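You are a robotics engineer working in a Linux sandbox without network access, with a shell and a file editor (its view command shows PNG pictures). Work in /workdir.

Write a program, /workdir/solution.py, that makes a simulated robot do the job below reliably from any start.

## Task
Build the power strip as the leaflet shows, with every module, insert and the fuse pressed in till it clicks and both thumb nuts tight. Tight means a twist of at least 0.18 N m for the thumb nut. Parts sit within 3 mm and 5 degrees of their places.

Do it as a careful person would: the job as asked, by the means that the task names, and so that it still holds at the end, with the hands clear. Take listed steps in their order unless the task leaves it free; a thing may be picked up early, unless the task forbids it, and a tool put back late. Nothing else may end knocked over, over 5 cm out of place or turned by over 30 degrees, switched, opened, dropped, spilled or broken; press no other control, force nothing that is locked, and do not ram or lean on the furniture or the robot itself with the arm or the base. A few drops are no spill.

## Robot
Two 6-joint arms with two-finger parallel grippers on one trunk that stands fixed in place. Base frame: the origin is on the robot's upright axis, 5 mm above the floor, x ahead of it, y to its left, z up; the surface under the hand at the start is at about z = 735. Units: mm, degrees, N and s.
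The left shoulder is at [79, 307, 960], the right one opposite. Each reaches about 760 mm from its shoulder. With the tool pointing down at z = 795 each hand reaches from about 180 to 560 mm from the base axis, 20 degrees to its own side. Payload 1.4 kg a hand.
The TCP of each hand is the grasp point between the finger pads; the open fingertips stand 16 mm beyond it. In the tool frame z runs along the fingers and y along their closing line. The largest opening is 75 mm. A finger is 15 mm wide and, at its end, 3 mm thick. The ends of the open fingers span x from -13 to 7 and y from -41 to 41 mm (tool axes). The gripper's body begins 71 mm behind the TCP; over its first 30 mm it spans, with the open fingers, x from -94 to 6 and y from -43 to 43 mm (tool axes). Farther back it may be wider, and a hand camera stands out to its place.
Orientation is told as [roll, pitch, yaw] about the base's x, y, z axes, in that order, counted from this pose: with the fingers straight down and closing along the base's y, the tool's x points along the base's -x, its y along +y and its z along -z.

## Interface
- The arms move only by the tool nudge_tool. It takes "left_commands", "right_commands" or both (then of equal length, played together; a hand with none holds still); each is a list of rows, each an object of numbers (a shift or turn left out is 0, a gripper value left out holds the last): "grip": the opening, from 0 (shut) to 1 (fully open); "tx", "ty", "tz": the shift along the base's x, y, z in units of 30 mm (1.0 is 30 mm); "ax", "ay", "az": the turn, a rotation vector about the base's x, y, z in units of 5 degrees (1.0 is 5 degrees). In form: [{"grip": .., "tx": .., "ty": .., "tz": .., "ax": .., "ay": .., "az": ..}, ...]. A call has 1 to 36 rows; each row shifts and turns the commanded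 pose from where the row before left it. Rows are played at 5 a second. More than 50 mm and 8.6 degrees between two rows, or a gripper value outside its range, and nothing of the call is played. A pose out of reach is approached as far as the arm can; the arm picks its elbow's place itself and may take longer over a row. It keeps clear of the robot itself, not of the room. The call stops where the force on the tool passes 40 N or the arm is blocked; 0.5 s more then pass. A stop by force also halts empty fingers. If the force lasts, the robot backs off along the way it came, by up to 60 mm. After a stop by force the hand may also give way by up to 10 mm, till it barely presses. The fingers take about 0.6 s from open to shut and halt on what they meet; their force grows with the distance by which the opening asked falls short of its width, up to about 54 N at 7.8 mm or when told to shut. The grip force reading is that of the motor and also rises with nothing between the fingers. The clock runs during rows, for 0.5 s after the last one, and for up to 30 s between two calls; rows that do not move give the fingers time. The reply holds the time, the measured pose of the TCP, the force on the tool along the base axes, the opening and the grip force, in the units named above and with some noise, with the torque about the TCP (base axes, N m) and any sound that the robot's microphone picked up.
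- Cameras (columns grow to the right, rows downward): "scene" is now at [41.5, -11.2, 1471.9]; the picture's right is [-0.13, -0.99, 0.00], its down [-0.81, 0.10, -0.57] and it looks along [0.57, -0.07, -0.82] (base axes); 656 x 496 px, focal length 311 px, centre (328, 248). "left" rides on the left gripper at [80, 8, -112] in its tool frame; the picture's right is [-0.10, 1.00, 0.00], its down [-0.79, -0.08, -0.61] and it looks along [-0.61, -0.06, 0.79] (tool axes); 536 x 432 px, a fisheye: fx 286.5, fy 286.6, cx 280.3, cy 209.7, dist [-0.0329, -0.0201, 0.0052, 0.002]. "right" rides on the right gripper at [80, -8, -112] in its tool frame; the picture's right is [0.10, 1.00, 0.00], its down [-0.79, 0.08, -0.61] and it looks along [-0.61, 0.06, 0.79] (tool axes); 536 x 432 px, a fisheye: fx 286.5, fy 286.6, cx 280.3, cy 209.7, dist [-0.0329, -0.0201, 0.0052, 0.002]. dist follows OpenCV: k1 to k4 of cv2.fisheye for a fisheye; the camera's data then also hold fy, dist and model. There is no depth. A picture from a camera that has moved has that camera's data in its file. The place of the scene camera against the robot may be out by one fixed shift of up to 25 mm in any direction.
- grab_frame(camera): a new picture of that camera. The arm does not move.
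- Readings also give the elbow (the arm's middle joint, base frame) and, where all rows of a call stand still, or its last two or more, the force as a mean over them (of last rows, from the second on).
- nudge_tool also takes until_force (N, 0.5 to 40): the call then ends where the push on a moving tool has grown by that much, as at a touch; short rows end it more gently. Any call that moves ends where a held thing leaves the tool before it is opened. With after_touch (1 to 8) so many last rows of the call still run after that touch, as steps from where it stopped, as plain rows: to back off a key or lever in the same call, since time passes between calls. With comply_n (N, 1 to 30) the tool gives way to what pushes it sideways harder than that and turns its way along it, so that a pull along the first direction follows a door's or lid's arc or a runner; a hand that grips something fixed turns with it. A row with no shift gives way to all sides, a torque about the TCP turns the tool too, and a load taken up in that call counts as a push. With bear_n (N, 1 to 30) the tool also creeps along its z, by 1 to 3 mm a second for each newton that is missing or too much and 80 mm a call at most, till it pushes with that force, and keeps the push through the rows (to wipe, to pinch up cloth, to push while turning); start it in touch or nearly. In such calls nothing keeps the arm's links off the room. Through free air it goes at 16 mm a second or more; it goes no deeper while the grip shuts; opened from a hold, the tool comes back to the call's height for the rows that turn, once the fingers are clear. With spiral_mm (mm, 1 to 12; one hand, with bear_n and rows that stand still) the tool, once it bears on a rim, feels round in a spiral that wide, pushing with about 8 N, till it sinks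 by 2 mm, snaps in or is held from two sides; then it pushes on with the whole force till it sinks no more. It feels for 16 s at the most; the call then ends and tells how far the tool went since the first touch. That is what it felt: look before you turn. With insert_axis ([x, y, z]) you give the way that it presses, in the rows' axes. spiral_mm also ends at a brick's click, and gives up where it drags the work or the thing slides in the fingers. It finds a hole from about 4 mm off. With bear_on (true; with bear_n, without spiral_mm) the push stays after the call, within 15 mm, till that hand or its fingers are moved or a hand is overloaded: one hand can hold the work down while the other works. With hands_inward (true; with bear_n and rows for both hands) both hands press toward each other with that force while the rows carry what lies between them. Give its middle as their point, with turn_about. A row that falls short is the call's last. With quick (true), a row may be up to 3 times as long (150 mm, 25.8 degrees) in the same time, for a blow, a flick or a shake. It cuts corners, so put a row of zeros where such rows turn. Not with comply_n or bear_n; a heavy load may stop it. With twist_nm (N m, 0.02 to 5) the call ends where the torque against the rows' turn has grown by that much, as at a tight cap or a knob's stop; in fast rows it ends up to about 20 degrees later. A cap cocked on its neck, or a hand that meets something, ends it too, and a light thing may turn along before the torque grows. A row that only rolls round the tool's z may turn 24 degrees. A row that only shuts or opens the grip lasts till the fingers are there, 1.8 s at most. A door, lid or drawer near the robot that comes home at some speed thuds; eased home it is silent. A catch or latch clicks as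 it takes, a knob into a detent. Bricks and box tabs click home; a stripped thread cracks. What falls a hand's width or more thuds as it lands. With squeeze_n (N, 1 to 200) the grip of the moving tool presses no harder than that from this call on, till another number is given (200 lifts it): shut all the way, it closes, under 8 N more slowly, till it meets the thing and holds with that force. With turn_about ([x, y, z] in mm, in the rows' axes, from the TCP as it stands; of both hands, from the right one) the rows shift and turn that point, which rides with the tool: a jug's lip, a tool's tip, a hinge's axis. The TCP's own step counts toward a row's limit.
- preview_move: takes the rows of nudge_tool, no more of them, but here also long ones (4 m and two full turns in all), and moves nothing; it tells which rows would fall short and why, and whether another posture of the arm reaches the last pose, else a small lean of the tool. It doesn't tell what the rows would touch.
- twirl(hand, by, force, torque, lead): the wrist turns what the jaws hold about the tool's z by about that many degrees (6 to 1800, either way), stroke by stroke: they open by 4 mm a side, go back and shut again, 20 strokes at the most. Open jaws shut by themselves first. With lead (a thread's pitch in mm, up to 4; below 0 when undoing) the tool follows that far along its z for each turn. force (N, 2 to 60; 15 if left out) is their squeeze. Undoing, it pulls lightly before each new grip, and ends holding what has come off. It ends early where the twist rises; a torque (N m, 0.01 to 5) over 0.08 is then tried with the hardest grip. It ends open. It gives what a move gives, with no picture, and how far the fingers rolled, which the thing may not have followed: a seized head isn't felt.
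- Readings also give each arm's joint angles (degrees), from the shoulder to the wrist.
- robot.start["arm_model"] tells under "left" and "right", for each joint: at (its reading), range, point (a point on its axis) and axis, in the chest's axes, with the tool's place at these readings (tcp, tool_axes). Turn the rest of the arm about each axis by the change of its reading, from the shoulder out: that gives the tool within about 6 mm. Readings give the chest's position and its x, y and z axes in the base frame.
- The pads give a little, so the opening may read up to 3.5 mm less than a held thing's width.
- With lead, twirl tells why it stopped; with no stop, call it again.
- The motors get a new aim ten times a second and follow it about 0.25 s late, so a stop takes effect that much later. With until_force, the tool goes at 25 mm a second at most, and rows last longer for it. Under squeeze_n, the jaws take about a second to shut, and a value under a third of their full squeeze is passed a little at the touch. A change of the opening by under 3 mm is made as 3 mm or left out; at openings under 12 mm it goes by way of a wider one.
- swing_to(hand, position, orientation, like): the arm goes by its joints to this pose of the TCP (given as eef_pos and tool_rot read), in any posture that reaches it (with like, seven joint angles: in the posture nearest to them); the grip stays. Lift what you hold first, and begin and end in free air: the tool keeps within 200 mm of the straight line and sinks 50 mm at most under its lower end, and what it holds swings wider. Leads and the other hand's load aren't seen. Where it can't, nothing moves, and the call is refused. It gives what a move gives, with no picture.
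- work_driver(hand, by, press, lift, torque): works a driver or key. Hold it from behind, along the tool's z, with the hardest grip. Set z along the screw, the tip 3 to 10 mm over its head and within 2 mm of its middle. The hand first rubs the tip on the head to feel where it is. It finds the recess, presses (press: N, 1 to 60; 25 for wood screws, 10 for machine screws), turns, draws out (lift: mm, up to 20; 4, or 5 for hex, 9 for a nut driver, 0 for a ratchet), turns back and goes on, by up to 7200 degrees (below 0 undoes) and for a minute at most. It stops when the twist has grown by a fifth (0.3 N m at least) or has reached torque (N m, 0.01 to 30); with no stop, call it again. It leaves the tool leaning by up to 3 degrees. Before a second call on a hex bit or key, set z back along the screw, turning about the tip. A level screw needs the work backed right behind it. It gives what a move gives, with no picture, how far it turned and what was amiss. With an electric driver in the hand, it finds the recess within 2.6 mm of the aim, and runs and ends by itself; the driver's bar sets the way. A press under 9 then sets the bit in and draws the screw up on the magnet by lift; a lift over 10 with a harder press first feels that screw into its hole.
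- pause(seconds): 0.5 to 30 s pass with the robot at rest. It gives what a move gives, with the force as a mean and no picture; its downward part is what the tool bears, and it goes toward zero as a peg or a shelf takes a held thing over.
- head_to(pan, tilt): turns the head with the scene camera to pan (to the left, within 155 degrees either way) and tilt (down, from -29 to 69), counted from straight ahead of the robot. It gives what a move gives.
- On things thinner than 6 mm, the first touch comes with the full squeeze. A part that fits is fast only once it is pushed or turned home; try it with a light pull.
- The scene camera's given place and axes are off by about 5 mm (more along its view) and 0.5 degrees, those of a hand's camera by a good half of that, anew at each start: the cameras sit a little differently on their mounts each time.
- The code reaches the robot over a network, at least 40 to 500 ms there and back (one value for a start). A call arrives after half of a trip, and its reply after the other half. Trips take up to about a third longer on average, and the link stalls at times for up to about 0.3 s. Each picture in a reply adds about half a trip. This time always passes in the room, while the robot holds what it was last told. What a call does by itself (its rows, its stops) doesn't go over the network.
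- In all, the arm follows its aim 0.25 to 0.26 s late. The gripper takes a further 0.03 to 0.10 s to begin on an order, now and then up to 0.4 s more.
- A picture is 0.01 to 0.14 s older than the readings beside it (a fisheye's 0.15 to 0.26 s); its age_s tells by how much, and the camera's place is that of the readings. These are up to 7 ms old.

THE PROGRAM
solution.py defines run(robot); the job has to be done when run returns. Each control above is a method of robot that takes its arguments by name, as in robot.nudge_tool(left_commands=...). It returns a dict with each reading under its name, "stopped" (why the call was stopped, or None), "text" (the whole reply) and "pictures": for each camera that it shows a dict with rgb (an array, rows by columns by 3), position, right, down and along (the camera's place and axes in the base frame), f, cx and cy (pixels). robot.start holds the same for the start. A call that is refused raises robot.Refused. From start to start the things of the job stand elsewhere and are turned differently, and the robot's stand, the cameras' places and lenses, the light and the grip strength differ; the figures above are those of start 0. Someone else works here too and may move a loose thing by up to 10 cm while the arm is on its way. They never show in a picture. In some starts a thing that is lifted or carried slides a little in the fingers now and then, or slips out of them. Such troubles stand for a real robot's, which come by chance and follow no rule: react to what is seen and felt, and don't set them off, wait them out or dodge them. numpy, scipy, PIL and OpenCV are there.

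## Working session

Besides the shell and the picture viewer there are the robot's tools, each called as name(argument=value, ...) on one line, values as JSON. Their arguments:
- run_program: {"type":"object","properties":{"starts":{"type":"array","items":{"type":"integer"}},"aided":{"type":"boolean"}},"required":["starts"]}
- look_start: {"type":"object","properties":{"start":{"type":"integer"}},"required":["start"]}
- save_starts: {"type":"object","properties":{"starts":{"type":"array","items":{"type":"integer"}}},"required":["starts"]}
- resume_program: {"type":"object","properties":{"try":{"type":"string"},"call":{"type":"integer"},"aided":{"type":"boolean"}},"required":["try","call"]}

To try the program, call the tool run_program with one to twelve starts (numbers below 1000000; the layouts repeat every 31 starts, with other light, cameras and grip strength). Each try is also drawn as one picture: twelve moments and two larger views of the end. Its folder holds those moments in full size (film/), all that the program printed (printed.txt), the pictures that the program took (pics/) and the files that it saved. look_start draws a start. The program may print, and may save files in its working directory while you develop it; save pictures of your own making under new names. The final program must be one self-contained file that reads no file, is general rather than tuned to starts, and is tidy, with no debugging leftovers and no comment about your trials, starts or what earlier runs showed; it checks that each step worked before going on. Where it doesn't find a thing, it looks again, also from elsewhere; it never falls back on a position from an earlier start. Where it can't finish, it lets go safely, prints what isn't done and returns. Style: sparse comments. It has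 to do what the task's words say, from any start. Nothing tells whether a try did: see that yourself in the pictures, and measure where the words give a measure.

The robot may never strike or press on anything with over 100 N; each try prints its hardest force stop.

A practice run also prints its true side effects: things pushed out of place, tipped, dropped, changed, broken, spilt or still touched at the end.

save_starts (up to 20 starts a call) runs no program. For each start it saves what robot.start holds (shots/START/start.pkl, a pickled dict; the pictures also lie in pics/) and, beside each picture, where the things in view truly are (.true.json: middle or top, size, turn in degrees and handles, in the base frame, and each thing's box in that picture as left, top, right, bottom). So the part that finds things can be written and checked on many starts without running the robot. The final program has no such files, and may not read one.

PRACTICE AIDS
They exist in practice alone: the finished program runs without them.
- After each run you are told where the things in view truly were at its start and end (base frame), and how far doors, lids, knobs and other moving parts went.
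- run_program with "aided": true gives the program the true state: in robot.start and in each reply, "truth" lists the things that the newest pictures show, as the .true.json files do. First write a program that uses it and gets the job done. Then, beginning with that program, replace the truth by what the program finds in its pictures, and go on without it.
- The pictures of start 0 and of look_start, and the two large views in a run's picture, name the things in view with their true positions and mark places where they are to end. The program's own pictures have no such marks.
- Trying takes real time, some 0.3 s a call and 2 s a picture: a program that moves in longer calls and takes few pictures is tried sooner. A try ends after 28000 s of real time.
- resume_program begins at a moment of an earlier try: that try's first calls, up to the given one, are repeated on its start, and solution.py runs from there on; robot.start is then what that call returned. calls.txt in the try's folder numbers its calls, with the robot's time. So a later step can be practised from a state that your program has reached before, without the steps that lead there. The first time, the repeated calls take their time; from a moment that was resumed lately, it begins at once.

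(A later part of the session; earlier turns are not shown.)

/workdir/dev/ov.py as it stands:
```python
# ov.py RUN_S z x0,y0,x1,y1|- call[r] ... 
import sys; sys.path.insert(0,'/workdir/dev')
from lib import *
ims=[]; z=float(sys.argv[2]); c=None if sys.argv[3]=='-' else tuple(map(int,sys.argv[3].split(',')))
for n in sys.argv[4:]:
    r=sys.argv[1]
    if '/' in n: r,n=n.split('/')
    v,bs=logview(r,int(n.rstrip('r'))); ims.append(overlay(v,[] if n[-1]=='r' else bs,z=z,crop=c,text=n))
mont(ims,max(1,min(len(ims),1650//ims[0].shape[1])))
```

View /workdir/runs/061_start187/film.png

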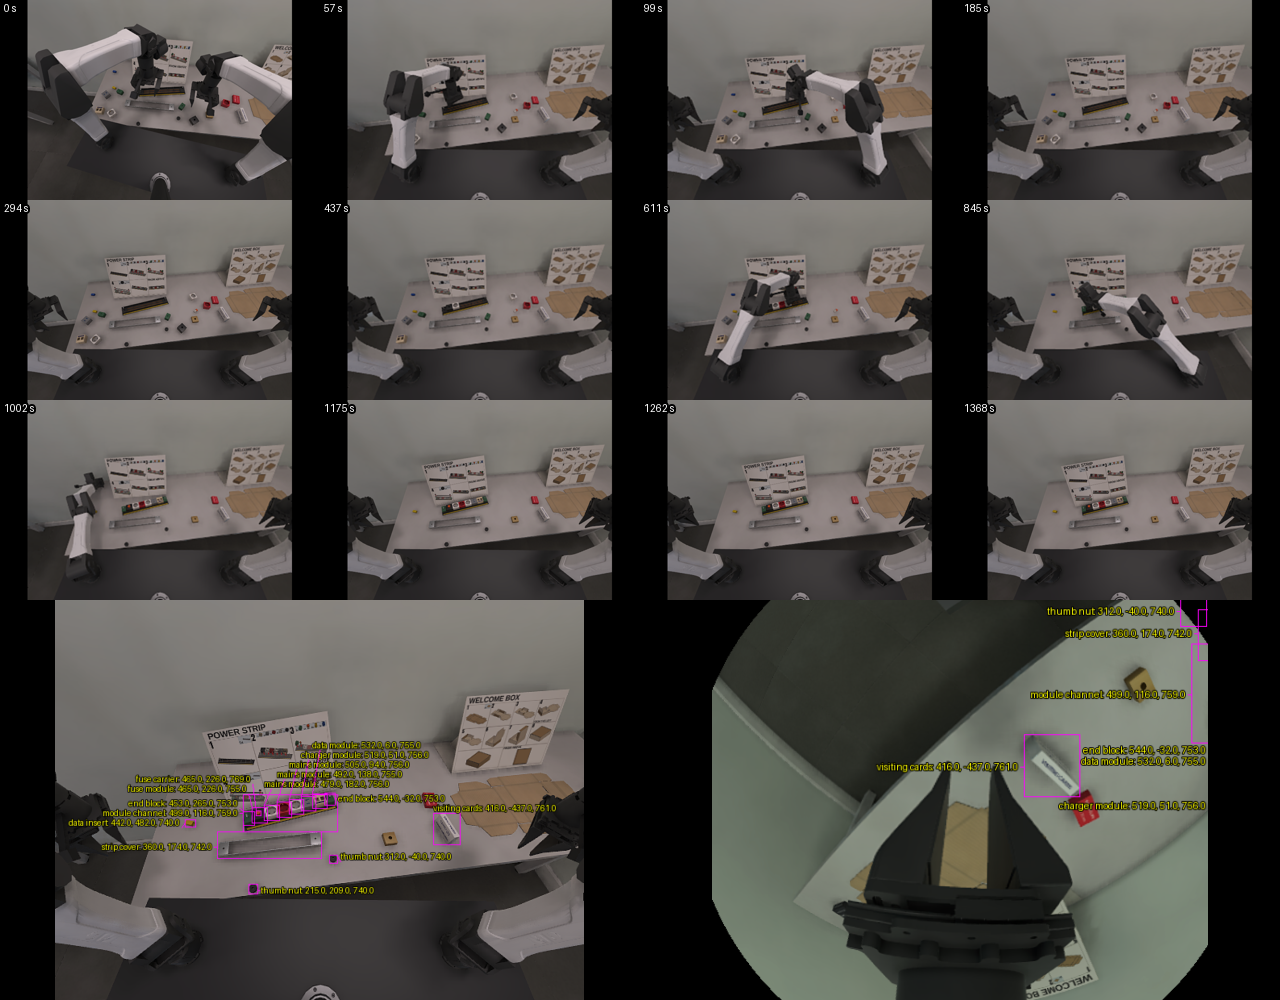

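```bash
cd /workdir && python3 dev/lg.py 061_187 360 410 | cut -c1-600; cat src/h_plan.py
```

```text
 360 admit (0) 0 [-.6 4.8 2.1] 1
== 361 fuse 1325s
363 take blue insert left at [602 559 738] w 27.7 lean 30 -> 30 [402 -63.1 738] stage 27.5 s1[0 -.3 -.4] gap 27.2 [.1 -.3 .3]
TROUBLE 372 the left arm stopped short: stopped in row 14 (left hand): the held thing left the tool 372 recover 379 seek blue insert 385 fingertips (0) 4.3 left 56 385 fingertips (0) 4.2 left 56 s1[.7 .7 2] 394 seek blue insert 398 fingertips (0) 4.9 left -64 398 fingertips (0) 4.8 left -64 s2[-1.9 .5 -4.3] 408 seek blue insert
# ---------------------------------------------------------------- planning of grasps and regrasps

HOVER = 45.0        # height from which a hand looks and comes straight down
SPARE = 16.0        # by how much the open fingers are wider than what they take
PEEP = 30.0         # the least opening through which a hand's camera looks
BITE = 4.5          # how far the fingertips reach past the point that they hold
MOST_FORCE = 28.0
GRIP_HEIGHT = {"end block": 22, "blue insert": 21, "yellow insert": 21, "fuse": 26.5, "nut": 9.5, "cover": 10}


def grasps(kind, scale):
    """Tool poses in the part's frame, with the width between the fingers and a cost for holding it badly."""
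    size, height = extent(kind) * scale, GRIP_HEIGHT.get(kind, 28.3) * scale
    pads, tips = [(0, 16 - BITE, 0), (3.5, 12.5, 0.6), (-2.5, 12.5, 0.6)], [(5, 14, 1.5), (-4, 14, 1.5)]
    if size[1] > 30:
        pads, tips = pads[:1], [(0, 22, 1.5), (7, 24, 3), (-6, 24, 3)]
    ways = [(shift(0, 0, height), size[1], 0, pads), (shift(0, 0, size[2] / 2) @ turn(0, 90), size[2], 2, pads + tips)]
    if kind == "cover":
        ways = [(shift(x, 0, height), size[1], 0, [*pads, (0, 15, 1)]) for x in np.linspace(-1, 1, 5) * (STUD_X * scale - 76)]
    elif kind not in ROUND:
        ways.append((shift(0, 0, height) @ turn(2, 90), size[0], 0.5, pads))
        ways += [(shift(0, 0, height - 4) @ turn(2, 90 * i), size[1 - i], 0.5, tips) for i in (0, 1)]
    found = [(frame @ turn(2, flip) @ turn(1, tilt) @ DOWN @ shift(-x, 0, -z), width, cost + extra)
             for frame, width, cost, spots in ways for x, z, extra in spots for flip in (0, 180) for tilt in range(-180, 180, 6)]
    holds, widths, costs = (np.array(column) for column in zip(*found))
    blind = (kind == "cover") & (holds[:, 0, 3] * holds[:, 1, 1] > -55)     # the camera has neither end near it
    return holds, widths, costs + 6 * blind


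def hand_points():
    """Points on the hand's skin for shut fingers; for each, which way it moves as they open."""
    points = []
    for z in (16, 13, 9, 5, 0, -5, -11, -18, -26, -34, -42, -50, -63):
        back, thick = np.interp(z, (-50, -33, 16), (-94, -54, -6)), np.interp(z, (-50, -9, 16), (30, 7, 2.5))
        for side in (-1, 1):
            points += [(x, side * (thick + SPARE / 2), z, side) for x in np.linspace(back, 7, 3 + int((7 - back) / 25))]
            points += [(x, side * y, z, side) for x in (back, 7) for y in (0, thick / 2 + SPARE / 4)]
    points += [(x, y, -63, 0) for x in (-94, -60, -26, 7) for y in (-40, -13, 13, 40)]
    points += [(x, y, z, 0) for x, z in ((86, -106), (99, -120), (86, -134), (45, -118)) for y in (-20, 20)]
    points += [(-44 + r * np.cos(a), r * np.sin(a), z, 0) for r, z in ((45, -90), (32, -125), (50, -166), (45, -210))
               for a in np.arange(8) * np.pi / 4]
    return np.array(points)


HAND = hand_points()


def skin(tools, widths):
    points = HAND[:, :3] @ tools[:, :3, :3].transpose(0, 2, 1) + tools[:, None, :3, 3]
    return points + (np.reshape(widths, (-1, 1)) / 2 * HAND[:, 3])[..., None] * tools[:, None, :3, 1]


def off_trunk(points):
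    """How far a set of points keeps off the beam and the arms' bases."""
    x, y, z = np.moveaxis(points, -1, 0)
    beam, base = norm(np.maximum([x - 150, np.abs(y) - 408], 0), axis=0), np.hypot(x - 60, np.abs(y) - 300) - 63
    return np.minimum(np.maximum(beam, z - 895), np.maximum(base, z - 1050)).min(-1)


class Relief:
    """The heights of all that stands on the table, swollen by several margins."""
    CORNER, CELLS, CELL, MARGINS = np.array([-100, -900]), (550, 900), 2.0, (1, 4, 8, 14)
    BARE, VOID, CLUTTER = -99, -20, 48

    def __init__(self, table, ground, lumps):
        """The ground holds heights on the grid. Each lump is a set of points whose hull reaches down to the table."""
        warp = np.c_[np.eye(2) * CELL, (GRID[0, 0, :2] - self.CORNER)[::-1]] / self.CELL
        ground = cv2.warpAffine(ground, warp, self.CELLS[::-1], flags=cv2.INTER_NEAREST, borderValue=self.VOID)
        self.table, heights = table, np.zeros(self.CELLS, np.float32)
        beam = np.array([(x, y, 890) for x in (-100, 146) for y in (-405, 405)])
        bases = [shoulder(side) + 60 * turn(2, np.arange(0, 360, 30))[:, :3, 0] + 90 * UP for side in (-1, 1)]
        for lump in sorted([beam, *bases, *lumps], key=lambda points: points[:, 2].max()):
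            hull = cv2.convexHull(((lump[:, :2] - self.CORNER) / self.CELL * 16)[:, ::-1].astype(np.int32))
            cv2.fillConvexPoly(heights, hull, float(lump[:, 2].max()), shift=4)
        heights = np.maximum(heights, ground + np.float32(table))
        discs = [cv2.getStructuringElement(cv2.MORPH_ELLIPSE, (int(m / self.CELL) * 2 + 1,) * 2) for m in self.MARGINS]
        self.maps = np.stack([cv2.dilate(heights, disc) + m for disc, m in zip(discs, self.MARGINS)], -1)
        self.room = cv2.distanceTransform((heights < table + self.BARE + 1).astype(np.uint8), cv2.DIST_L2, 5) * self.CELL

    def cell(self, points):
        index = np.clip(np.round((points[..., :2] - self.CORNER) / self.CELL).astype(int), 0, np.array(self.CELLS) - 1)
        return index[..., 0], index[..., 1]

    def clearance(self, tools, points):
        """How high a set of points that rides with the tool stays over everything, at each tool pose."""
        points = points @ tools[:, :3, :3].transpose(0, 2, 1) + tools[:, None, :3, 3]
        return (points[..., 2] - np.maximum(self.maps[self.cell(points)][..., -1], self.table + 30)).min(1)

    def crowding(self, tools, widths):
        """A cost for how near the hand comes to things at each tool pose; infinite where it would touch."""
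        points = skin(tools, widths)
        broken, tip = (points[..., 2:] < self.maps[self.cell(points)]).sum(-1), HAND[:, 2] > -30
        over = points[..., 2] - self.table
        cost = np.array([0, 0.05, 0.3, 1.2, np.inf])[broken[:, tip].max(1)]
        cost += np.array([0, 0.7, 3, np.inf, np.inf])[broken[:, ~tip].max(1)]
        return cost + pinch(over[:, tip].min(1), 1.2, 3) / 3 + pinch(over[:, ~tip].min(1), 5, 15)


def alike(tools, tool):
    """Which of some tool poses are turned much as another."""
    return np.einsum("...ab,ab->...", tools[..., :3, :3], tool[:3, :3]) > 2.97


def pinch(room, least, ample):
    """A cost that grows as some room shrinks from ample to the least that will do."""
    return np.where(room < least, np.inf, 3 * np.clip((ample - room) / (ample - least), 0, 1) ** 2)


def swung(channel, stud, pull):
    """The channel's pose when the stud at this x has been pulled so far towards the robot, about the other stud."""
    spin = np.degrees(pull / 2 / stud) * -np.sign(channel[0, 1])
    return channel @ shift(-stud, 0, 0) @ turn(2, spin) @ shift(stud, 0, 0)


@dataclass
class Move:
    arm: Arm
    grasp: np.ndarray    # the tool's pose in the part's frame
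    width: float
    skew: float
    target: np.ndarray   # where the part goes
    final: bool
    cost: float


class Planner:
    def __init__(self, belief, arms, relief):
        self.belief, self.arms, self.relief = belief, arms, relief

    def effort(self, arm, tools, widths, force=0.0):
        """A cost for working at each tool pose, coming from above and pressing down; infinite where it can't be."""
        q, above = (inverse(arm.side, raised(tools, height)) for height in (0, HOVER))
        lean = np.degrees(np.arccos(np.clip(-tools[:, 2, 2], -1, 1)))
        cost = (lean / 45) ** 2 + (q[:, 4] / 70) ** 2 + (q[:, 5] / 200) ** 2 + pinch(q[:, 2], 0, 70)
        cost += pinch(room_of(q), 1, 12) / 2 + pinch(room_of(above), -1, 4) / 3
        widths = np.broadcast_to(widths, len(cost))
        for i in np.array_split(np.flatnonzero(cost < np.inf), 1 + len(cost) // 2000):
            cost[i] += self.relief.crowding(tools[i], widths[i])
            i = i[cost[i] < np.inf]
            read = self.belief.readings(arm, q[i], rounds=2)
            cost[i] += pinch(room_of(read), 2.5, 12) / 2 + pinch(room_of(read + above[i] - q[i]), -2, 4) / 3
            cost[i] += pinch(off_trunk(skin(frames(arm.side, read)[-1], np.maximum(widths[i], PEEP - SPARE))) - arm.berth, 0, 12)
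            if force:   # fitting a part wants a steep view and an arm that isn't stretched
                cost[i] += pinch(room_of(read + strain(arm.side, q[i], 12 * UP, -force * UP)), -1, 4)
                cost[i] += pinch(-tools[i, 2, :3] @ unit([-0.56, 0, 1]), -0.1, 0.95) * 1.5 + pinch(read[:, 2], 24, 55)
                cost[i] *= 1.4
        return cost

    def chart(self, poses, holds, widths, force=0.0):
        """The effort for each pose of a part, each arm and each grasp."""
        costs = np.full((len(poses), len(self.arms), len(holds)), np.inf, np.float32)
        ups = np.array(poses)[:, 2, :3]
        slopes = np.abs(ups @ holds[:, :3, 1].T)
        i, j = np.nonzero((slopes < 0.6) & (ups @ holds[:, :3, 2].T < -0.42))
        for k, arm in enumerate(self.arms):
            costs[i, k, j] = self.effort(arm, np.array(poses)[i] @ holds[j], widths[j], force)
        return costs + 3 * pinch(-slopes, -0.6, -0.1)[:, None].astype(np.float32)

    def first_move(self, part, goals, force, banned):
        """The first of the moves that best take a part to a goal, by way of free spots if need be.

        Each goal is a pose with a cost."""
        kind, scale, pose = part.kind, self.belief.scale, self.belief.pose(part)
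        holds, widths, flaws = grasps(kind, scale)
        targets = np.concatenate([goal @ twins(kind) for goal, _ in goals])
        to_go, finals = np.repeat([cost for _, cost in goals], len(twins(kind))), len(targets)
        places, toll = self.chart(targets, holds, widths, force), flaws + 5
        if places.min() == np.inf:
            raise Trouble(f"no hand can bring the {kind} to its place")

        def best(skew=0):
            """With a skew the fingers close askew, which only does for moving the part as it lies."""
            askew = moved(pose, np.r_[0, 0, 0, skew * UP], middle_of(kind, scale, pose))
            spins = inv(pose) @ askew @ twins(kind)[:None if kind in ROUND else 1]
            picks = self.chart(pose @ spins, holds, widths + abs(skew) / 3)
            for arm, tool in banned:
                picks[:, self.arms.index(arm)] += 8 * alike(pose @ spins[:, None] @ holds, tool)
            barred = (np.arange(len(targets)) < finals) | (targets[:, 2, 2] - pose[2, 2] > 0.5)
            onward = places + np.where(barred & bool(skew), np.inf, to_go)[:, None, None]
            total = picks + toll + onward.min(0) + abs(skew) / 2
            spin, arm, hold = np.unravel_index(total.argmin(), total.shape)
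            target = onward[:, arm, hold].argmin()
            return Move(self.arms[arm], spins[spin] @ holds[hold], widths[hold] + abs(skew) / 3, abs(skew),
                        targets[target] @ inv(spins[spin]), target < finals, total.min())

        moves = [best()]
        if moves[0].cost > 11:
            lean = angle(pose[2, :3], UP)
            ways = [rest for rest in rests(kind, scale)
                    if lean > 135 or min(angle(rest[2, :3], up) for up in (UP, pose[2, :3])) < 45]
            stages, risk = self.stages(kind, ways)
            staged = self.chart(stages, holds, widths)
            targets, places, to_go = np.r_[targets, stages], np.r_[places, staged], np.r_[to_go, np.full(len(stages), np.inf)]
            for _ in range(4):
                left = (staged + toll + (places + to_go[:, None, None]).min(0)).min((1, 2)).reshape(-1, len(YAWS))
                free = (kind in ROUND) & (np.abs(stages[::len(YAWS), 2, 2:3]) > 0.9)
                to_go[finals:] = np.where(free, left.min(1, keepdims=True), left).ravel() + risk
            moves = [best(skew) for skew in (0, -12, 12, -24, 24)[:1 if kind == "cover" else None]]
        return min(moves, key=lambda move: move.cost)

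    def best_pull(self, channel):
        """Which stud to pull towards the robot, and how far, so that the bays come into easy reach where there is room."""
        scale, pulls = self.belief.scale, np.r_[0, 20:91:10]
        holds, widths, flaws = grasps("charger", scale)
        bays = shift(np.outer(np.linspace(-STUD_X, STUD_X, 8), [scale, 0, 0]) + FLOOR * UP)
        sides = np.array([(x * scale, y * scale, 0) for x in range(-184, 185, 4) for y in (-38, 38)])
        options = []
        for stud in (-STUD_X * scale, STUD_X * scale):
            poses = [swung(channel, stud, pull) for pull in pulls]
            efforts = [self.chart(pose @ bays, holds[flaws == 0], widths[flaws == 0], MOST_FORCE).min((1, 2)) for pose in poses]
            room = np.array([self.relief.room[self.relief.cell(apply(pose, sides))] for pose in poses])
            crowding = np.minimum(pinch(np.minimum.accumulate(room), 5, 28), 15)
            costs = np.clip(efforts, 1.5, 50).sum(1) + 2 * (crowding - crowding[0]).max(1) + pulls / 50 + 4 * (pulls > 0)
            options.append((costs.min(), stud, pulls[costs.argmin()]))
        return min(options)[1:]

    def stages(self, kind, ways):
        """Poses in which a part can be left at some well spread free spots, and a cost for each."""
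        places = np.array(list(itertools.product(range(200, 640, 10), range(-450, 450, 10))), float)
        merit = 3 * np.minimum(self.relief.room[self.relief.cell(places)], 60) - 0.1 * norm(places - [380, 0], axis=1)
        spots, apart = [], np.full(len(places), 150.0)
        for _ in range(12):
            spots.append(places[(merit + apart).argmax()])
            apart = np.minimum(apart, norm(places - spots[-1], axis=1))
        stages = np.concatenate([shift(*spot, self.belief.table) @ YAWS @ rest for rest in ways for spot in spots])
        length, width, height = extent(kind) * self.belief.scale
        spine = np.array([(x, 0, height / 2, 1) for x in np.linspace(-1, 1, 9) * (length - width) / 2])
        room = self.relief.room[self.relief.cell(spine @ stages.transpose(0, 2, 1))].min(1) - np.hypot(width, height) / 2
        return stages, pinch(room, 6, 45) + (kind == "fuse") * stages[:, 2, 2] * 4
```

```bash
cd /workdir && cat src/i_rig.py src/j_scout.py; ls runs/061_start187/v | sort -n | tail -50 | tr '\n' ' '
```

```text
# ---------------------------------------------------------------- moving and looking

RUN_UP = np.array([0.3, 0.5, 0.6, 0.7, 0.45, 0.45])    # degrees that each joint has to slide to arrive exactly
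SIGHT = unit([-0.3, 0, 1])  # where a hand's camera sees best, in the tool frame


class Rig:
    """Moves the hands and what they hold to true poses, and keeps the belief up to date."""

    def __init__(self, robot):
        self.robot, self.arms = robot, [Arm(robot, name) for name in ("left", "right")]
        self.belief, self.channel = Belief(robot.start, self.arms), Part("channel")
        self.ground, self.parked = np.full(GRID.shape[:2], Relief.CLUTTER, np.float32), set()
        self.traces = {}        # where a missing part of each kind was last had or glimpsed
        self.fallen = set()     # the kinds of which a part has slipped from the fingers
        self.banned = []        # the grasps already tried in this step

    def tool(self, arm):
        return self.belief.tool(arm)[0]

    def listen(self):
        for arm in self.arms:
            arm.clicked = False

    def clicked(self):
        return any(arm.clicked for arm in self.arms)

    def load(self, arm):
        return next((part for part in self.belief.parts if part.carrier is arm), None)

    def boards(self, leaflet):
        """Lumps for the leaflet's board, and for those of other jobs that may stand about in line with it beyond the kit."""
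        along = apply(inv(leaflet), [body.pose[:3, 3] for body in self.belief.bodies()])[:, 0]
        spans = [(-215, 215, 5), (-1500, min(*along, -520) - 130, 120), (max(*along, 520) + 130, 1500, 120)]
        return [apply(leaflet, [(x, y + up, z) for x in ends for up, z in ((0, front), (40, -40))])
                for *ends, front in spans for y in range(0, 320, 15)]

    def relief(self, *without):
        lumps = []
        for part in self.belief.parts:
            body = self.belief.body(part)
            if part.kind == "leaflet":
                lumps += self.boards(body.pose)
            elif part not in without and part.carrier not in self.arms:
                lumps += [apply(body.pose, solid.corners * body.scale) for solid in body.solids]
        return Relief(self.belief.table, self.ground, lumps)

    def bulk(self, arm, gap=OPEN):
        """Points on a hand and its load, in the tool frame."""
        points, load = HAND[:, :3] + np.outer(HAND[:, 3], [0, gap / 2, 0]), self.load(arm)
        if load:
            lattice = [np.linspace(lo, hi, 2 + int((hi - lo) / 25)) for lo, hi in zip(*self.belief.body(load).bounds())]
            points = np.r_[points, apply(load.local, list(itertools.product(*lattice)))]
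        return points

    def park(self, arm):
        if arm not in self.parked:
            self.cross(arm, inverse(arm.side, shift(250, 480 * arm.side, 980) @ turn(2, 40 * arm.side) @ DOWN))
            arm.reset_aim()
            self.parked.add(arm)

    def travel(self, arm, tool, **options):
        self.park(self.arms[arm is self.arms[0]])
        self.parked.discard(arm)
        arm.bias = 0
        if options.get("gap", OPEN) < arm.gap - 3:    # the robot keeps clear of itself by the opening that it has
            arm.play(gap=options["gap"], rest=1)
        self.cross(arm, self.belief.joints(arm, tool), **options)

    def cross(self, arm, goal, **options):
        """Takes the joints to a goal in three legs: up, across and down, as high as it takes to clear everything."""
        relief, bulk = self.relief(), self.bulk(arm, max(arm.gap, options.get("gap", 0)))

        def stations(q):
            rises = [inverse(arm.side, raised(frames(arm.side, q)[-1], height)) for height in (0, 30, 60, 100, 150)]
            lifts = [q + lift * np.array([0, -1, fold, 0, 0, 0]) for lift in (8, 16, 26, 40) for fold in (0, 0.6)]
            return np.clip(rises + lifts, LOWEST, HIGHEST)

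        def rows(a, b):
            return np.abs((b - a) / [5, 5, 5, 7, 7, 7]).max()

        def danger(a, b, wanted):
            path = np.linspace(a, b, 2 + int(2 * rows(a, b)))
            tools = frames(arm.side, path + self.belief.error(arm, path)[0])[-1]
            lack = np.clip(wanted - relief.clearance(tools, bulk), 0, wanted + 25) / 10
            return (lack ** 3).mean() * rows(a, b)

        start, goal = arm.q, np.clip(goal, LOWEST, HIGHEST)
        ups, downs = ([(rows(end, q) + danger(end, q, 0), q) for q in stations(end)] for end in (start, goal))
        best = np.inf, None
        for cost, a, b in sorted(((up + down + rows(a, b), a, b) for up, a in ups for down, b in downs), key=lambda way: way[0]):
            if cost < best[0]:
                best = min(best, (cost + danger(a, b, 20), (start, a, b, goal)), key=lambda way: way[0])
        legs = [np.linspace(a, b, 1 + int(rows(a, b) + 0.99))[:-1] for a, b in zip(best[1], best[1][1:])]
        arm.follow(np.concatenate([[start], np.concatenate(legs)[1:], [goal]]), **options)

    def glide(self, arm, tool, stride=8, **options):
        """Goes straight to a true tool pose."""
        here = self.tool(arm)
        arm.follow(np.array([self.belief.joints(arm, pose) for pose in (here, *line(here, tool, stride))]), **options)

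    def run_up(self, arm, tools):
        """Aims that lead along true tool poses, after three that set all the joints sliding, which makes them exact."""
        first, next_ = (self.belief.joints(arm, tool) for tool in tools[:5:4])
        run, lag = np.copysign([RUN_UP, drag(arm.side, first)], next_ - first)
        path = np.array([self.belief.joints(arm, tool, lag) for tool in tools]) + arm.bias
        return np.r_[path[0] + [-run - lag, -run - lag, lag - run], path + lag]

    def correct(self, arm, tool):
        """Learns to aim better from how the tool has missed a pose; not by much, as something may be in its way."""
        miss = self.belief.joints(arm, tool) - self.belief.joints(arm, self.tool(arm))
        bias = arm.bias + miss * (0.35 if np.any(arm.bias) else 0.7)
        arm.bias = bias / max(1, norm(jacobian(arm.side, arm.q, 12 * UP)[:3] @ bias) / 5)

    def settle(self, arm, tool, tolerances, frame, tries, back=UP):
        """Comes down onto a pose, again till a frame on the tool is within these tolerances."""
        for _ in range(tries):
            if (np.abs(offset(self.tool(arm) @ frame, tool @ frame)) < tolerances).all():
                break
            arm.play(self.run_up(arm, shift(np.outer(range(16, -1, -4), back)) @ tool))
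            self.correct(arm, tool)

    def bear(self, arm, tools, point, forces):
        """Aims at one true tool pose after the other while it pushes at a point of the tool."""
        aims = [arm.aim]
        for tool, force in zip(tools, np.broadcast_to(forces, (len(tools), 3))):
            ahead = strain(arm.side, inverse(arm.side, tool), point, force)
            ahead += np.clip(3 * ahead, *np.outer([-1, 1], drag(arm.side, arm.q)))
            aim = self.belief.joints(arm, tool, ahead) + ahead
            aims += list(np.linspace(aims[-1], aim, 3 + int(np.abs((aim - aims[-1]) / [1.5, 1.5, 1.5, 9, 9, 1.5]).max()))[1:])
        arm.play(aims[1:])

    def picture(self, arm=None):
        camera = arm.name if arm else "scene"
        view = View(self.robot.grab_frame(camera=camera)["pictures"][camera], arm)
        if arm:
            self.belief.age(arm)
        return view

    def viewpoint(self, arm, points, distance, tried=(), directions=(-UP,)):
        """A tool pose that views some points along one of these directions, unlike those already tried; and its cost."""
        tools = np.array([turn(2, yaw) @ turn(1, tilt) @ turn(0, roll) @ DOWN for yaw in range(-180, 180, 15)
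                          for tilt in range(-60, 41, 10) for roll in (-20, 0, 20)])
        middle = np.mean(points, axis=0)
        tools = shift(middle) @ tools @ shift(-self.belief.mounts[arm][:3, 3] - distance * SIGHT)
        q, rays = inverse(arm.side, tools), (points - middle) @ tools[:, :3, :3] + distance * SIGHT
        hidden = (np.abs(rays[..., :2] / rays[..., 2:] + [0.28, 0]) > [0.3, 0.75]).any(-1).mean(1)
        cost = 8 * (1 - (tools[:, :3, :3] @ SIGHT @ np.transpose(directions)).max(1)) + 3 * hidden
        cost += 6 * (off_trunk(np.linspace(middle, middle - distance * tools[:, :3, :3] @ SIGHT, 15, axis=1)) < 15)
        cost += (np.abs(q - arm.q).max(1) + np.abs(q[:, 4:]).sum(1)) / 300
        cost += pinch(np.minimum(room_of(q), room_of(self.belief.readings(arm, q))), 1, 6)
        cost += pinch(q[:, 2], 0, 90) + pinch(self.relief().clearance(tools, self.bulk(arm)), 5, 30)
        for other in tried:
            cost += 2 * np.exp(np.einsum("iab,ab->i", tools[:, :3, :3], other[:3, :3]) - 3) ** 3
        return tools[cost.argmin()], cost.min()


# ---------------------------------------------------------------- surveying the table

KIT = {"cover": 1, "fuse module": 1, "white module": 2, "red module": 1, "charger": 1, "data module": 1,
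       "end block": 2, "fuse": 1, "blue insert": 1, "yellow insert": 1, "nut": 2}


class Scout(Rig):
    """Finds the channel, the parts and what else lies about, and finds them again when they have moved."""

    def survey(self):
        belief = self.belief
        search = self.find_channel()
        leaflet = search.leaflet(belief.pose(self.channel)).pose
        belief.put(Part("leaflet"), None, raised(leaflet, belief.table - leaflet[2, 3]), 3 * LYING)
        belief.measure(search.view, belief.parts[-1], 0.5)
        for arm in self.arms:
            self.calibrate(arm)
        searches = [self.overview()]
        belief.measure(searches[0].view, self.channel, 0.6)
        for kind, count in KIT.items():
            with contextlib.suppress(Trouble):
                while len(self.known(kind)) < count:
                    self.seek(kind, searches)
        belief.orient(searches[0].view)
        bare, strange, shown = np.any([search.ground() for search in searches], axis=0)
        unfit = ~bare & (strange | ~shown)
        feet = [apply(body.pose, body.bounds() * np.array([1, 0, 0]))[:, :2] for body in belief.bodies()]
        sides = ConvexHull(np.concatenate(feet)).equations
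        among = (GRID[..., :2] @ sides[:, :2].T + sides[:, 2]).max(-1) < 15    # only between the parts is there table for sure
        self.ground[:] = np.where(among & ~opened(unfit, 7), Relief.BARE, Relief.VOID)
        self.ground[opened(unfit & ~opened(unfit, 110), 12)] = Relief.CLUTTER

    def known(self, kind):
        return [part for part in self.belief.parts if part.kind == kind]

    def clutter(self, place, radius):
        """The cells so near a place that are taken to hold something that isn't part of the kit."""
        return (self.ground == Relief.CLUTTER) & (norm(GRID[..., :2] - place[:2], axis=-1) < radius)

    def overview(self, pan=0):
        for arm in self.arms:
            self.park(arm)
        self.robot.head_to(pan=pan, tilt=55)
        return Search(self.belief, self.picture())

    def find_channel(self):
        belief = self.belief
        for pan in (0, 20, -20):
            search = self.overview(pan)
            for lead in search.leads("channel"):
                fit = search.identify("channel", lead, np.eye(4))
                belief.put(self.channel, None, resting("channel", 1, fit.pose, belief.table), 5 * LYING)
                if fit.colour > 0.3 and belief.measure(search.view, self.channel, 0.65).good:
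                    return search
                belief.forget(self.channel)
        raise Trouble("the channel isn't in sight")

    def check_channel(self):
        """Follows the channel if it has been moved."""
        belief, search = self.belief, self.overview()
        if not belief.measure(search.view, self.channel, 0.6).good:
            body, others = belief.assembly(self.channel)
            poses = [shift(x, y, 0) @ body.pose @ turn(2, yaw)
                     for x in (-80, 0, 80) for y in (-80, 0, 80) for yaw in range(-30, 31, 3)]
            fit = search.best_fit(body, others, poses, 45)
            if fit.share > 0.55:
                belief.put(self.channel, None, resting("channel", 1, fit.pose, belief.table), LYING)

    def calibrate(self, arm):
        """Learns an arm's flaws by looking at the whole channel, then at its nearer half, from several sides."""
        tried, found = [], 0
        for attempt in range(16):
            channel = self.belief.pose(self.channel)
            along = np.linspace(-190 if found < 3 else 0, 190, 7) * np.sign(channel[1, 0]) * arm.side
            with contextlib.suppress(Trouble):
                view = self.peer(apply(channel, np.outer(along, [1, 0, 0])), 330 - 15 * found, tried, [arm], OPEN - 8 * found)
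                self.belief.measure(view, Part("fingers", np.eye(4), arm), 0.7)
                if self.belief.anchor(view, self.channel, 0.72).good:
                    found += 1
                    if found < 3:
                        self.belief.review(view, self.channel)
                elif (attempt - found) % 3 == 1:
                    self.check_channel()
            if found == 7:
                return
        if found < 4:
            raise Trouble(f"the {arm.name} hand doesn't see the channel")

    def peer(self, points, distance, tried, arms=None, gap=OPEN, directions=(-UP,)):
        """Takes a picture of some points with the hand that has the best view."""
        ways = [(*self.viewpoint(arm, points, distance, tried, directions), arm) for arm in arms or self.arms]
        tool, cost, arm = min(ways, key=lambda way: way[1] + 0.5 * (way[2] in self.parked))
        if cost == np.inf:
            raise Trouble(f"no hand can look at {np.round(np.mean(points, axis=0))}")
        tried.append(tool)
        self.travel(arm, tool, gap=gap, rest=4)
        return self.picture(arm)

    def guesses(self, kind, searches):
        """Where a part may be: at the leads from the head's camera, on the long parts if it fell, or else anywhere."""
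        for pan in (0, 25, -25):
            scene = searches[0] if searches and not searches[0].view.arm and not pan else self.overview(pan)
            leads = scene.leads(kind, 4 if pan else 6)
            seen = [any(search.view.arm and norm(search.view.eye[:2] - lead[:2]) < 100 for search in searches) for lead in leads]
            yield from leads[np.argsort(seen, kind="stable")][:2 if pan else 4]
            for part in (self.channel, *self.known("cover")) if kind in self.fallen and not pan else ():
                yield from (np.r_[apply(self.belief.pose(part), [x, 0, 0])[:2], 90] for x in range(-150, 151, 75))
        middle = self.belief.pose(self.channel)[1, 3] / 2
        yield from ((x, middle + y, 90) for y in range(-550, 551, 220) for x in (240, 450, 660))

    def lookouts(self, kind, searches):
        """Where to look for a part: twice where it was last had or glimpsed, once at each guess."""
        def trace():
            if kind in self.traces:
                yield from [np.r_[self.traces[kind][:2], 90]] * 2
                del self.traces[kind]

        yield from trace()
        for guess in self.guesses(kind, searches):
            yield guess
            yield from trace()

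    def seek(self, kind, searches):
        """Looks about till it has found one more part of a kind."""
        count, tried = len(self.known(kind)), []
        for x, y, yaw, *_ in self.lookouts(kind, searches):
            spine = np.outer(np.linspace(-0.5, 0.5, 7), [extent(kind)[0], 0, 0])
            points = apply(shift(x, y, self.belief.table + 15) @ turn(2, yaw), spine)
            with contextlib.suppress(Trouble):
                view = self.peer(points, 310 if kind == "cover" else 250, tried)
                self.belief.anchor(view, self.channel)
                searches.append(self.notice(view, kind, np.array([x, y, yaw, 0])))
            if len(self.known(kind)) > count:
                return
            del tried[:-1]
        self.fallen.add(kind)
        raise Trouble(f"the {kind} isn't to be found")

    def notice(self, view, wanted, hunch):
        """Takes note of the missing parts that a view shows.

        The wanted kind is also tried at a hunch, and on all its faces; but any box would pass for a lying module."""
        belief, search = self.belief, Search(self.belief, view)
        for kind, count in KIT.items():
            for lead in [*search.leads(kind, 3), *[hunch] * (kind == wanted)] if len(self.known(kind)) < count else ():
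                if len(self.known(kind)) == count or norm(np.r_[lead[:2], belief.table] - view.eye) > 400:
                    continue
                ways = rests(kind, belief.scale)
                fit = search.identify(kind, lead, ways.pop(int(extent(kind).argmax() == 2)))
                may_lie = kind not in MODULES or kind in self.fallen and self.clutter(lead, 12).sum() < 30
                if kind == wanted and fit.share < 0.85 and may_lie:
                    rivals = [search.identify(kind, lead, rest) for rest in ways]
                    fit = max([fit] + [rival for rival in rivals if rival.share > fit.share + 0.08], key=lambda fit: fit.merit)
                if search.convinces(kind, fit, 0.77 if kind == wanted else 0.82):
                    part = Part(kind, unsure=fit.pose[2, 2] < 0.9 or kind in self.fallen)
                    belief.put(part, None, resting(kind, belief.scale, fit.pose, belief.table), LYING)
                    belief.measure(view, part, 0.6)
                    self.traces.pop(kind, None)
                elif kind == wanted and fit.count > 20 and search.convinces(kind, fit, 0.62):
                    self.traces[kind] = fit.pose[:3, 3]
        if wanted in self.fallen and len(self.known(wanted)) < KIT[wanted]:
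            fit = search.rummage(wanted, hunch)
            if fit.count > 20 and search.convinces(wanted, fit, 0.78):
                belief.put(Part(wanted, unsure=True), None, fit.pose, LEANING)
                belief.measure(view, belief.parts[-1], 0.6)
            elif 0.5 < fit.colour < 1:
                self.traces[wanted] = fit.pose[:3, 3]
        return search

    def lose(self, part):
        pose = self.belief.pose(part)
        if part.carrier or pose[2, 2] < 0.9 or pose[2, 3] > self.belief.table + 4:
            self.fallen.add(part.kind)
        self.traces[part.kind] = pose[:3, 3]
        self.belief.forget(part)

    def confirm(self, view, part):
        """Makes sure that a loose part lies as it is thought to, or else forgets it."""
        belief = self.belief
        belief.anchor(view, self.channel)
        good = belief.verify(view, part).good
        part.unsure &= part.kind != "cover" and belief.review(view, part) < 4
        if not good and not belief.verify(view, part).good:
            self.lose(part)
            raise Trouble(f"the {part.kind} isn't where it should be")

    def inspect(self, part):
        """Looks at a part from its ends till it is clear which way round it lies."""
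        tried, pose = [], self.belief.pose(part)
        axis = pose[:3, 2 if abs(pose[2, 2]) < 0.9 else 0]
        directions = unit([axis - 1.1 * UP, -axis - 1.1 * UP])
        while part.unsure and len(tried) < 3:
            self.confirm(self.peer([middle_of(part.kind, self.belief.scale, pose)], 200, tried, directions=directions), part)
            directions = unit([-np.sign(tried[-1][:3, :3] @ SIGHT @ axis) * axis - 1.1 * UP])
        part.unsure = False


232.pkl 242.pkl 248.pkl 252.pkl 263.pkl 269.pkl 273.pkl 282.pkl 288.pkl 292.pkl 302.pkl 305.pkl 311.pkl 315.pkl 324.pkl 328.pkl 331.pkl 337.pkl 341.pkl 348.pkl 353.pkl 363.pkl 366.pkl 379.pkl 381.pkl 383.pkl 385.pkl 388.pkl 396.pkl 398.pkl 401.pkl 410.pkl 412.pkl 415.pkl 425.pkl 427.pkl 429.pkl 439.pkl 449.pkl 452.pkl 463.pkl 466.pkl 475.pkl 477.pkl 488.pkl 490.pkl 492.pkl 495.pkl 504.pkl 513.pkl 
```

```bash
cd /workdir && export OMP_NUM_THREADS=1; awk '$1>=379' runs/061_start187/ident.txt | grep -v "None" | awk '{ if ($5>0.75) print }' | cut -c1-120 | head -30; python3 dev/ov.py 61_187 1 - 379 385 388 398 401 412 415 429 452; ls runs/061_start187/film
```

```text
383 blue insert 0.18 0.89 0.87 n36 rest90 [718.2 631.7 738.0] ('data insert', 8)
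396 blue insert 0.10 0.76 0.85 n42 rest90 [755.4 598.3 738.9] ('data insert', 23)
396 blue insert 0.10 0.76 0.85 n42 rest90 [755.4 598.3 738.9] ('data insert', 23)
396 blue insert 0.09 0.82 0.90 n46 rest0 [739.1 595.5 744.9] ('data insert', 8)
396 blue insert 0.09 0.80 0.89 n49 rest90 [745.0 596.6 738.9] ('data insert', 14)
396 blue insert 0.09 0.76 0.89 n36 rest90 [745.0 595.8 739.0] ('data insert', 14)
396 blue insert 0.09 0.90 0.89 n53 rest180 [737.9 595.4 744.8] ('data insert', 7)
410 blue insert 0.11 0.84 0.87 n48 rest180 [755.6 522.4 744.8] ('data insert', 7)
425 blue insert 0.13 0.80 0.89 n46 rest0 [768.4 449.5 744.8] ('data insert', 12)
425 blue insert 0.13 0.88 0.91 n49 rest180 [768.2 449.5 744.9] ('data insert', 12)
488 blue insert 0.20 0.81 0.82 n37 rest180 [764.2 450.2 745.0] ('data insert', 9)
00_0s.png
01_57s.png
02_99s.png
03_185s.png
04_294s.png
05_437s.png
06_611s.png
07_845s.png
08_1002s.png
09_1175s.png
10_1262s.png
11_1368s.png
```

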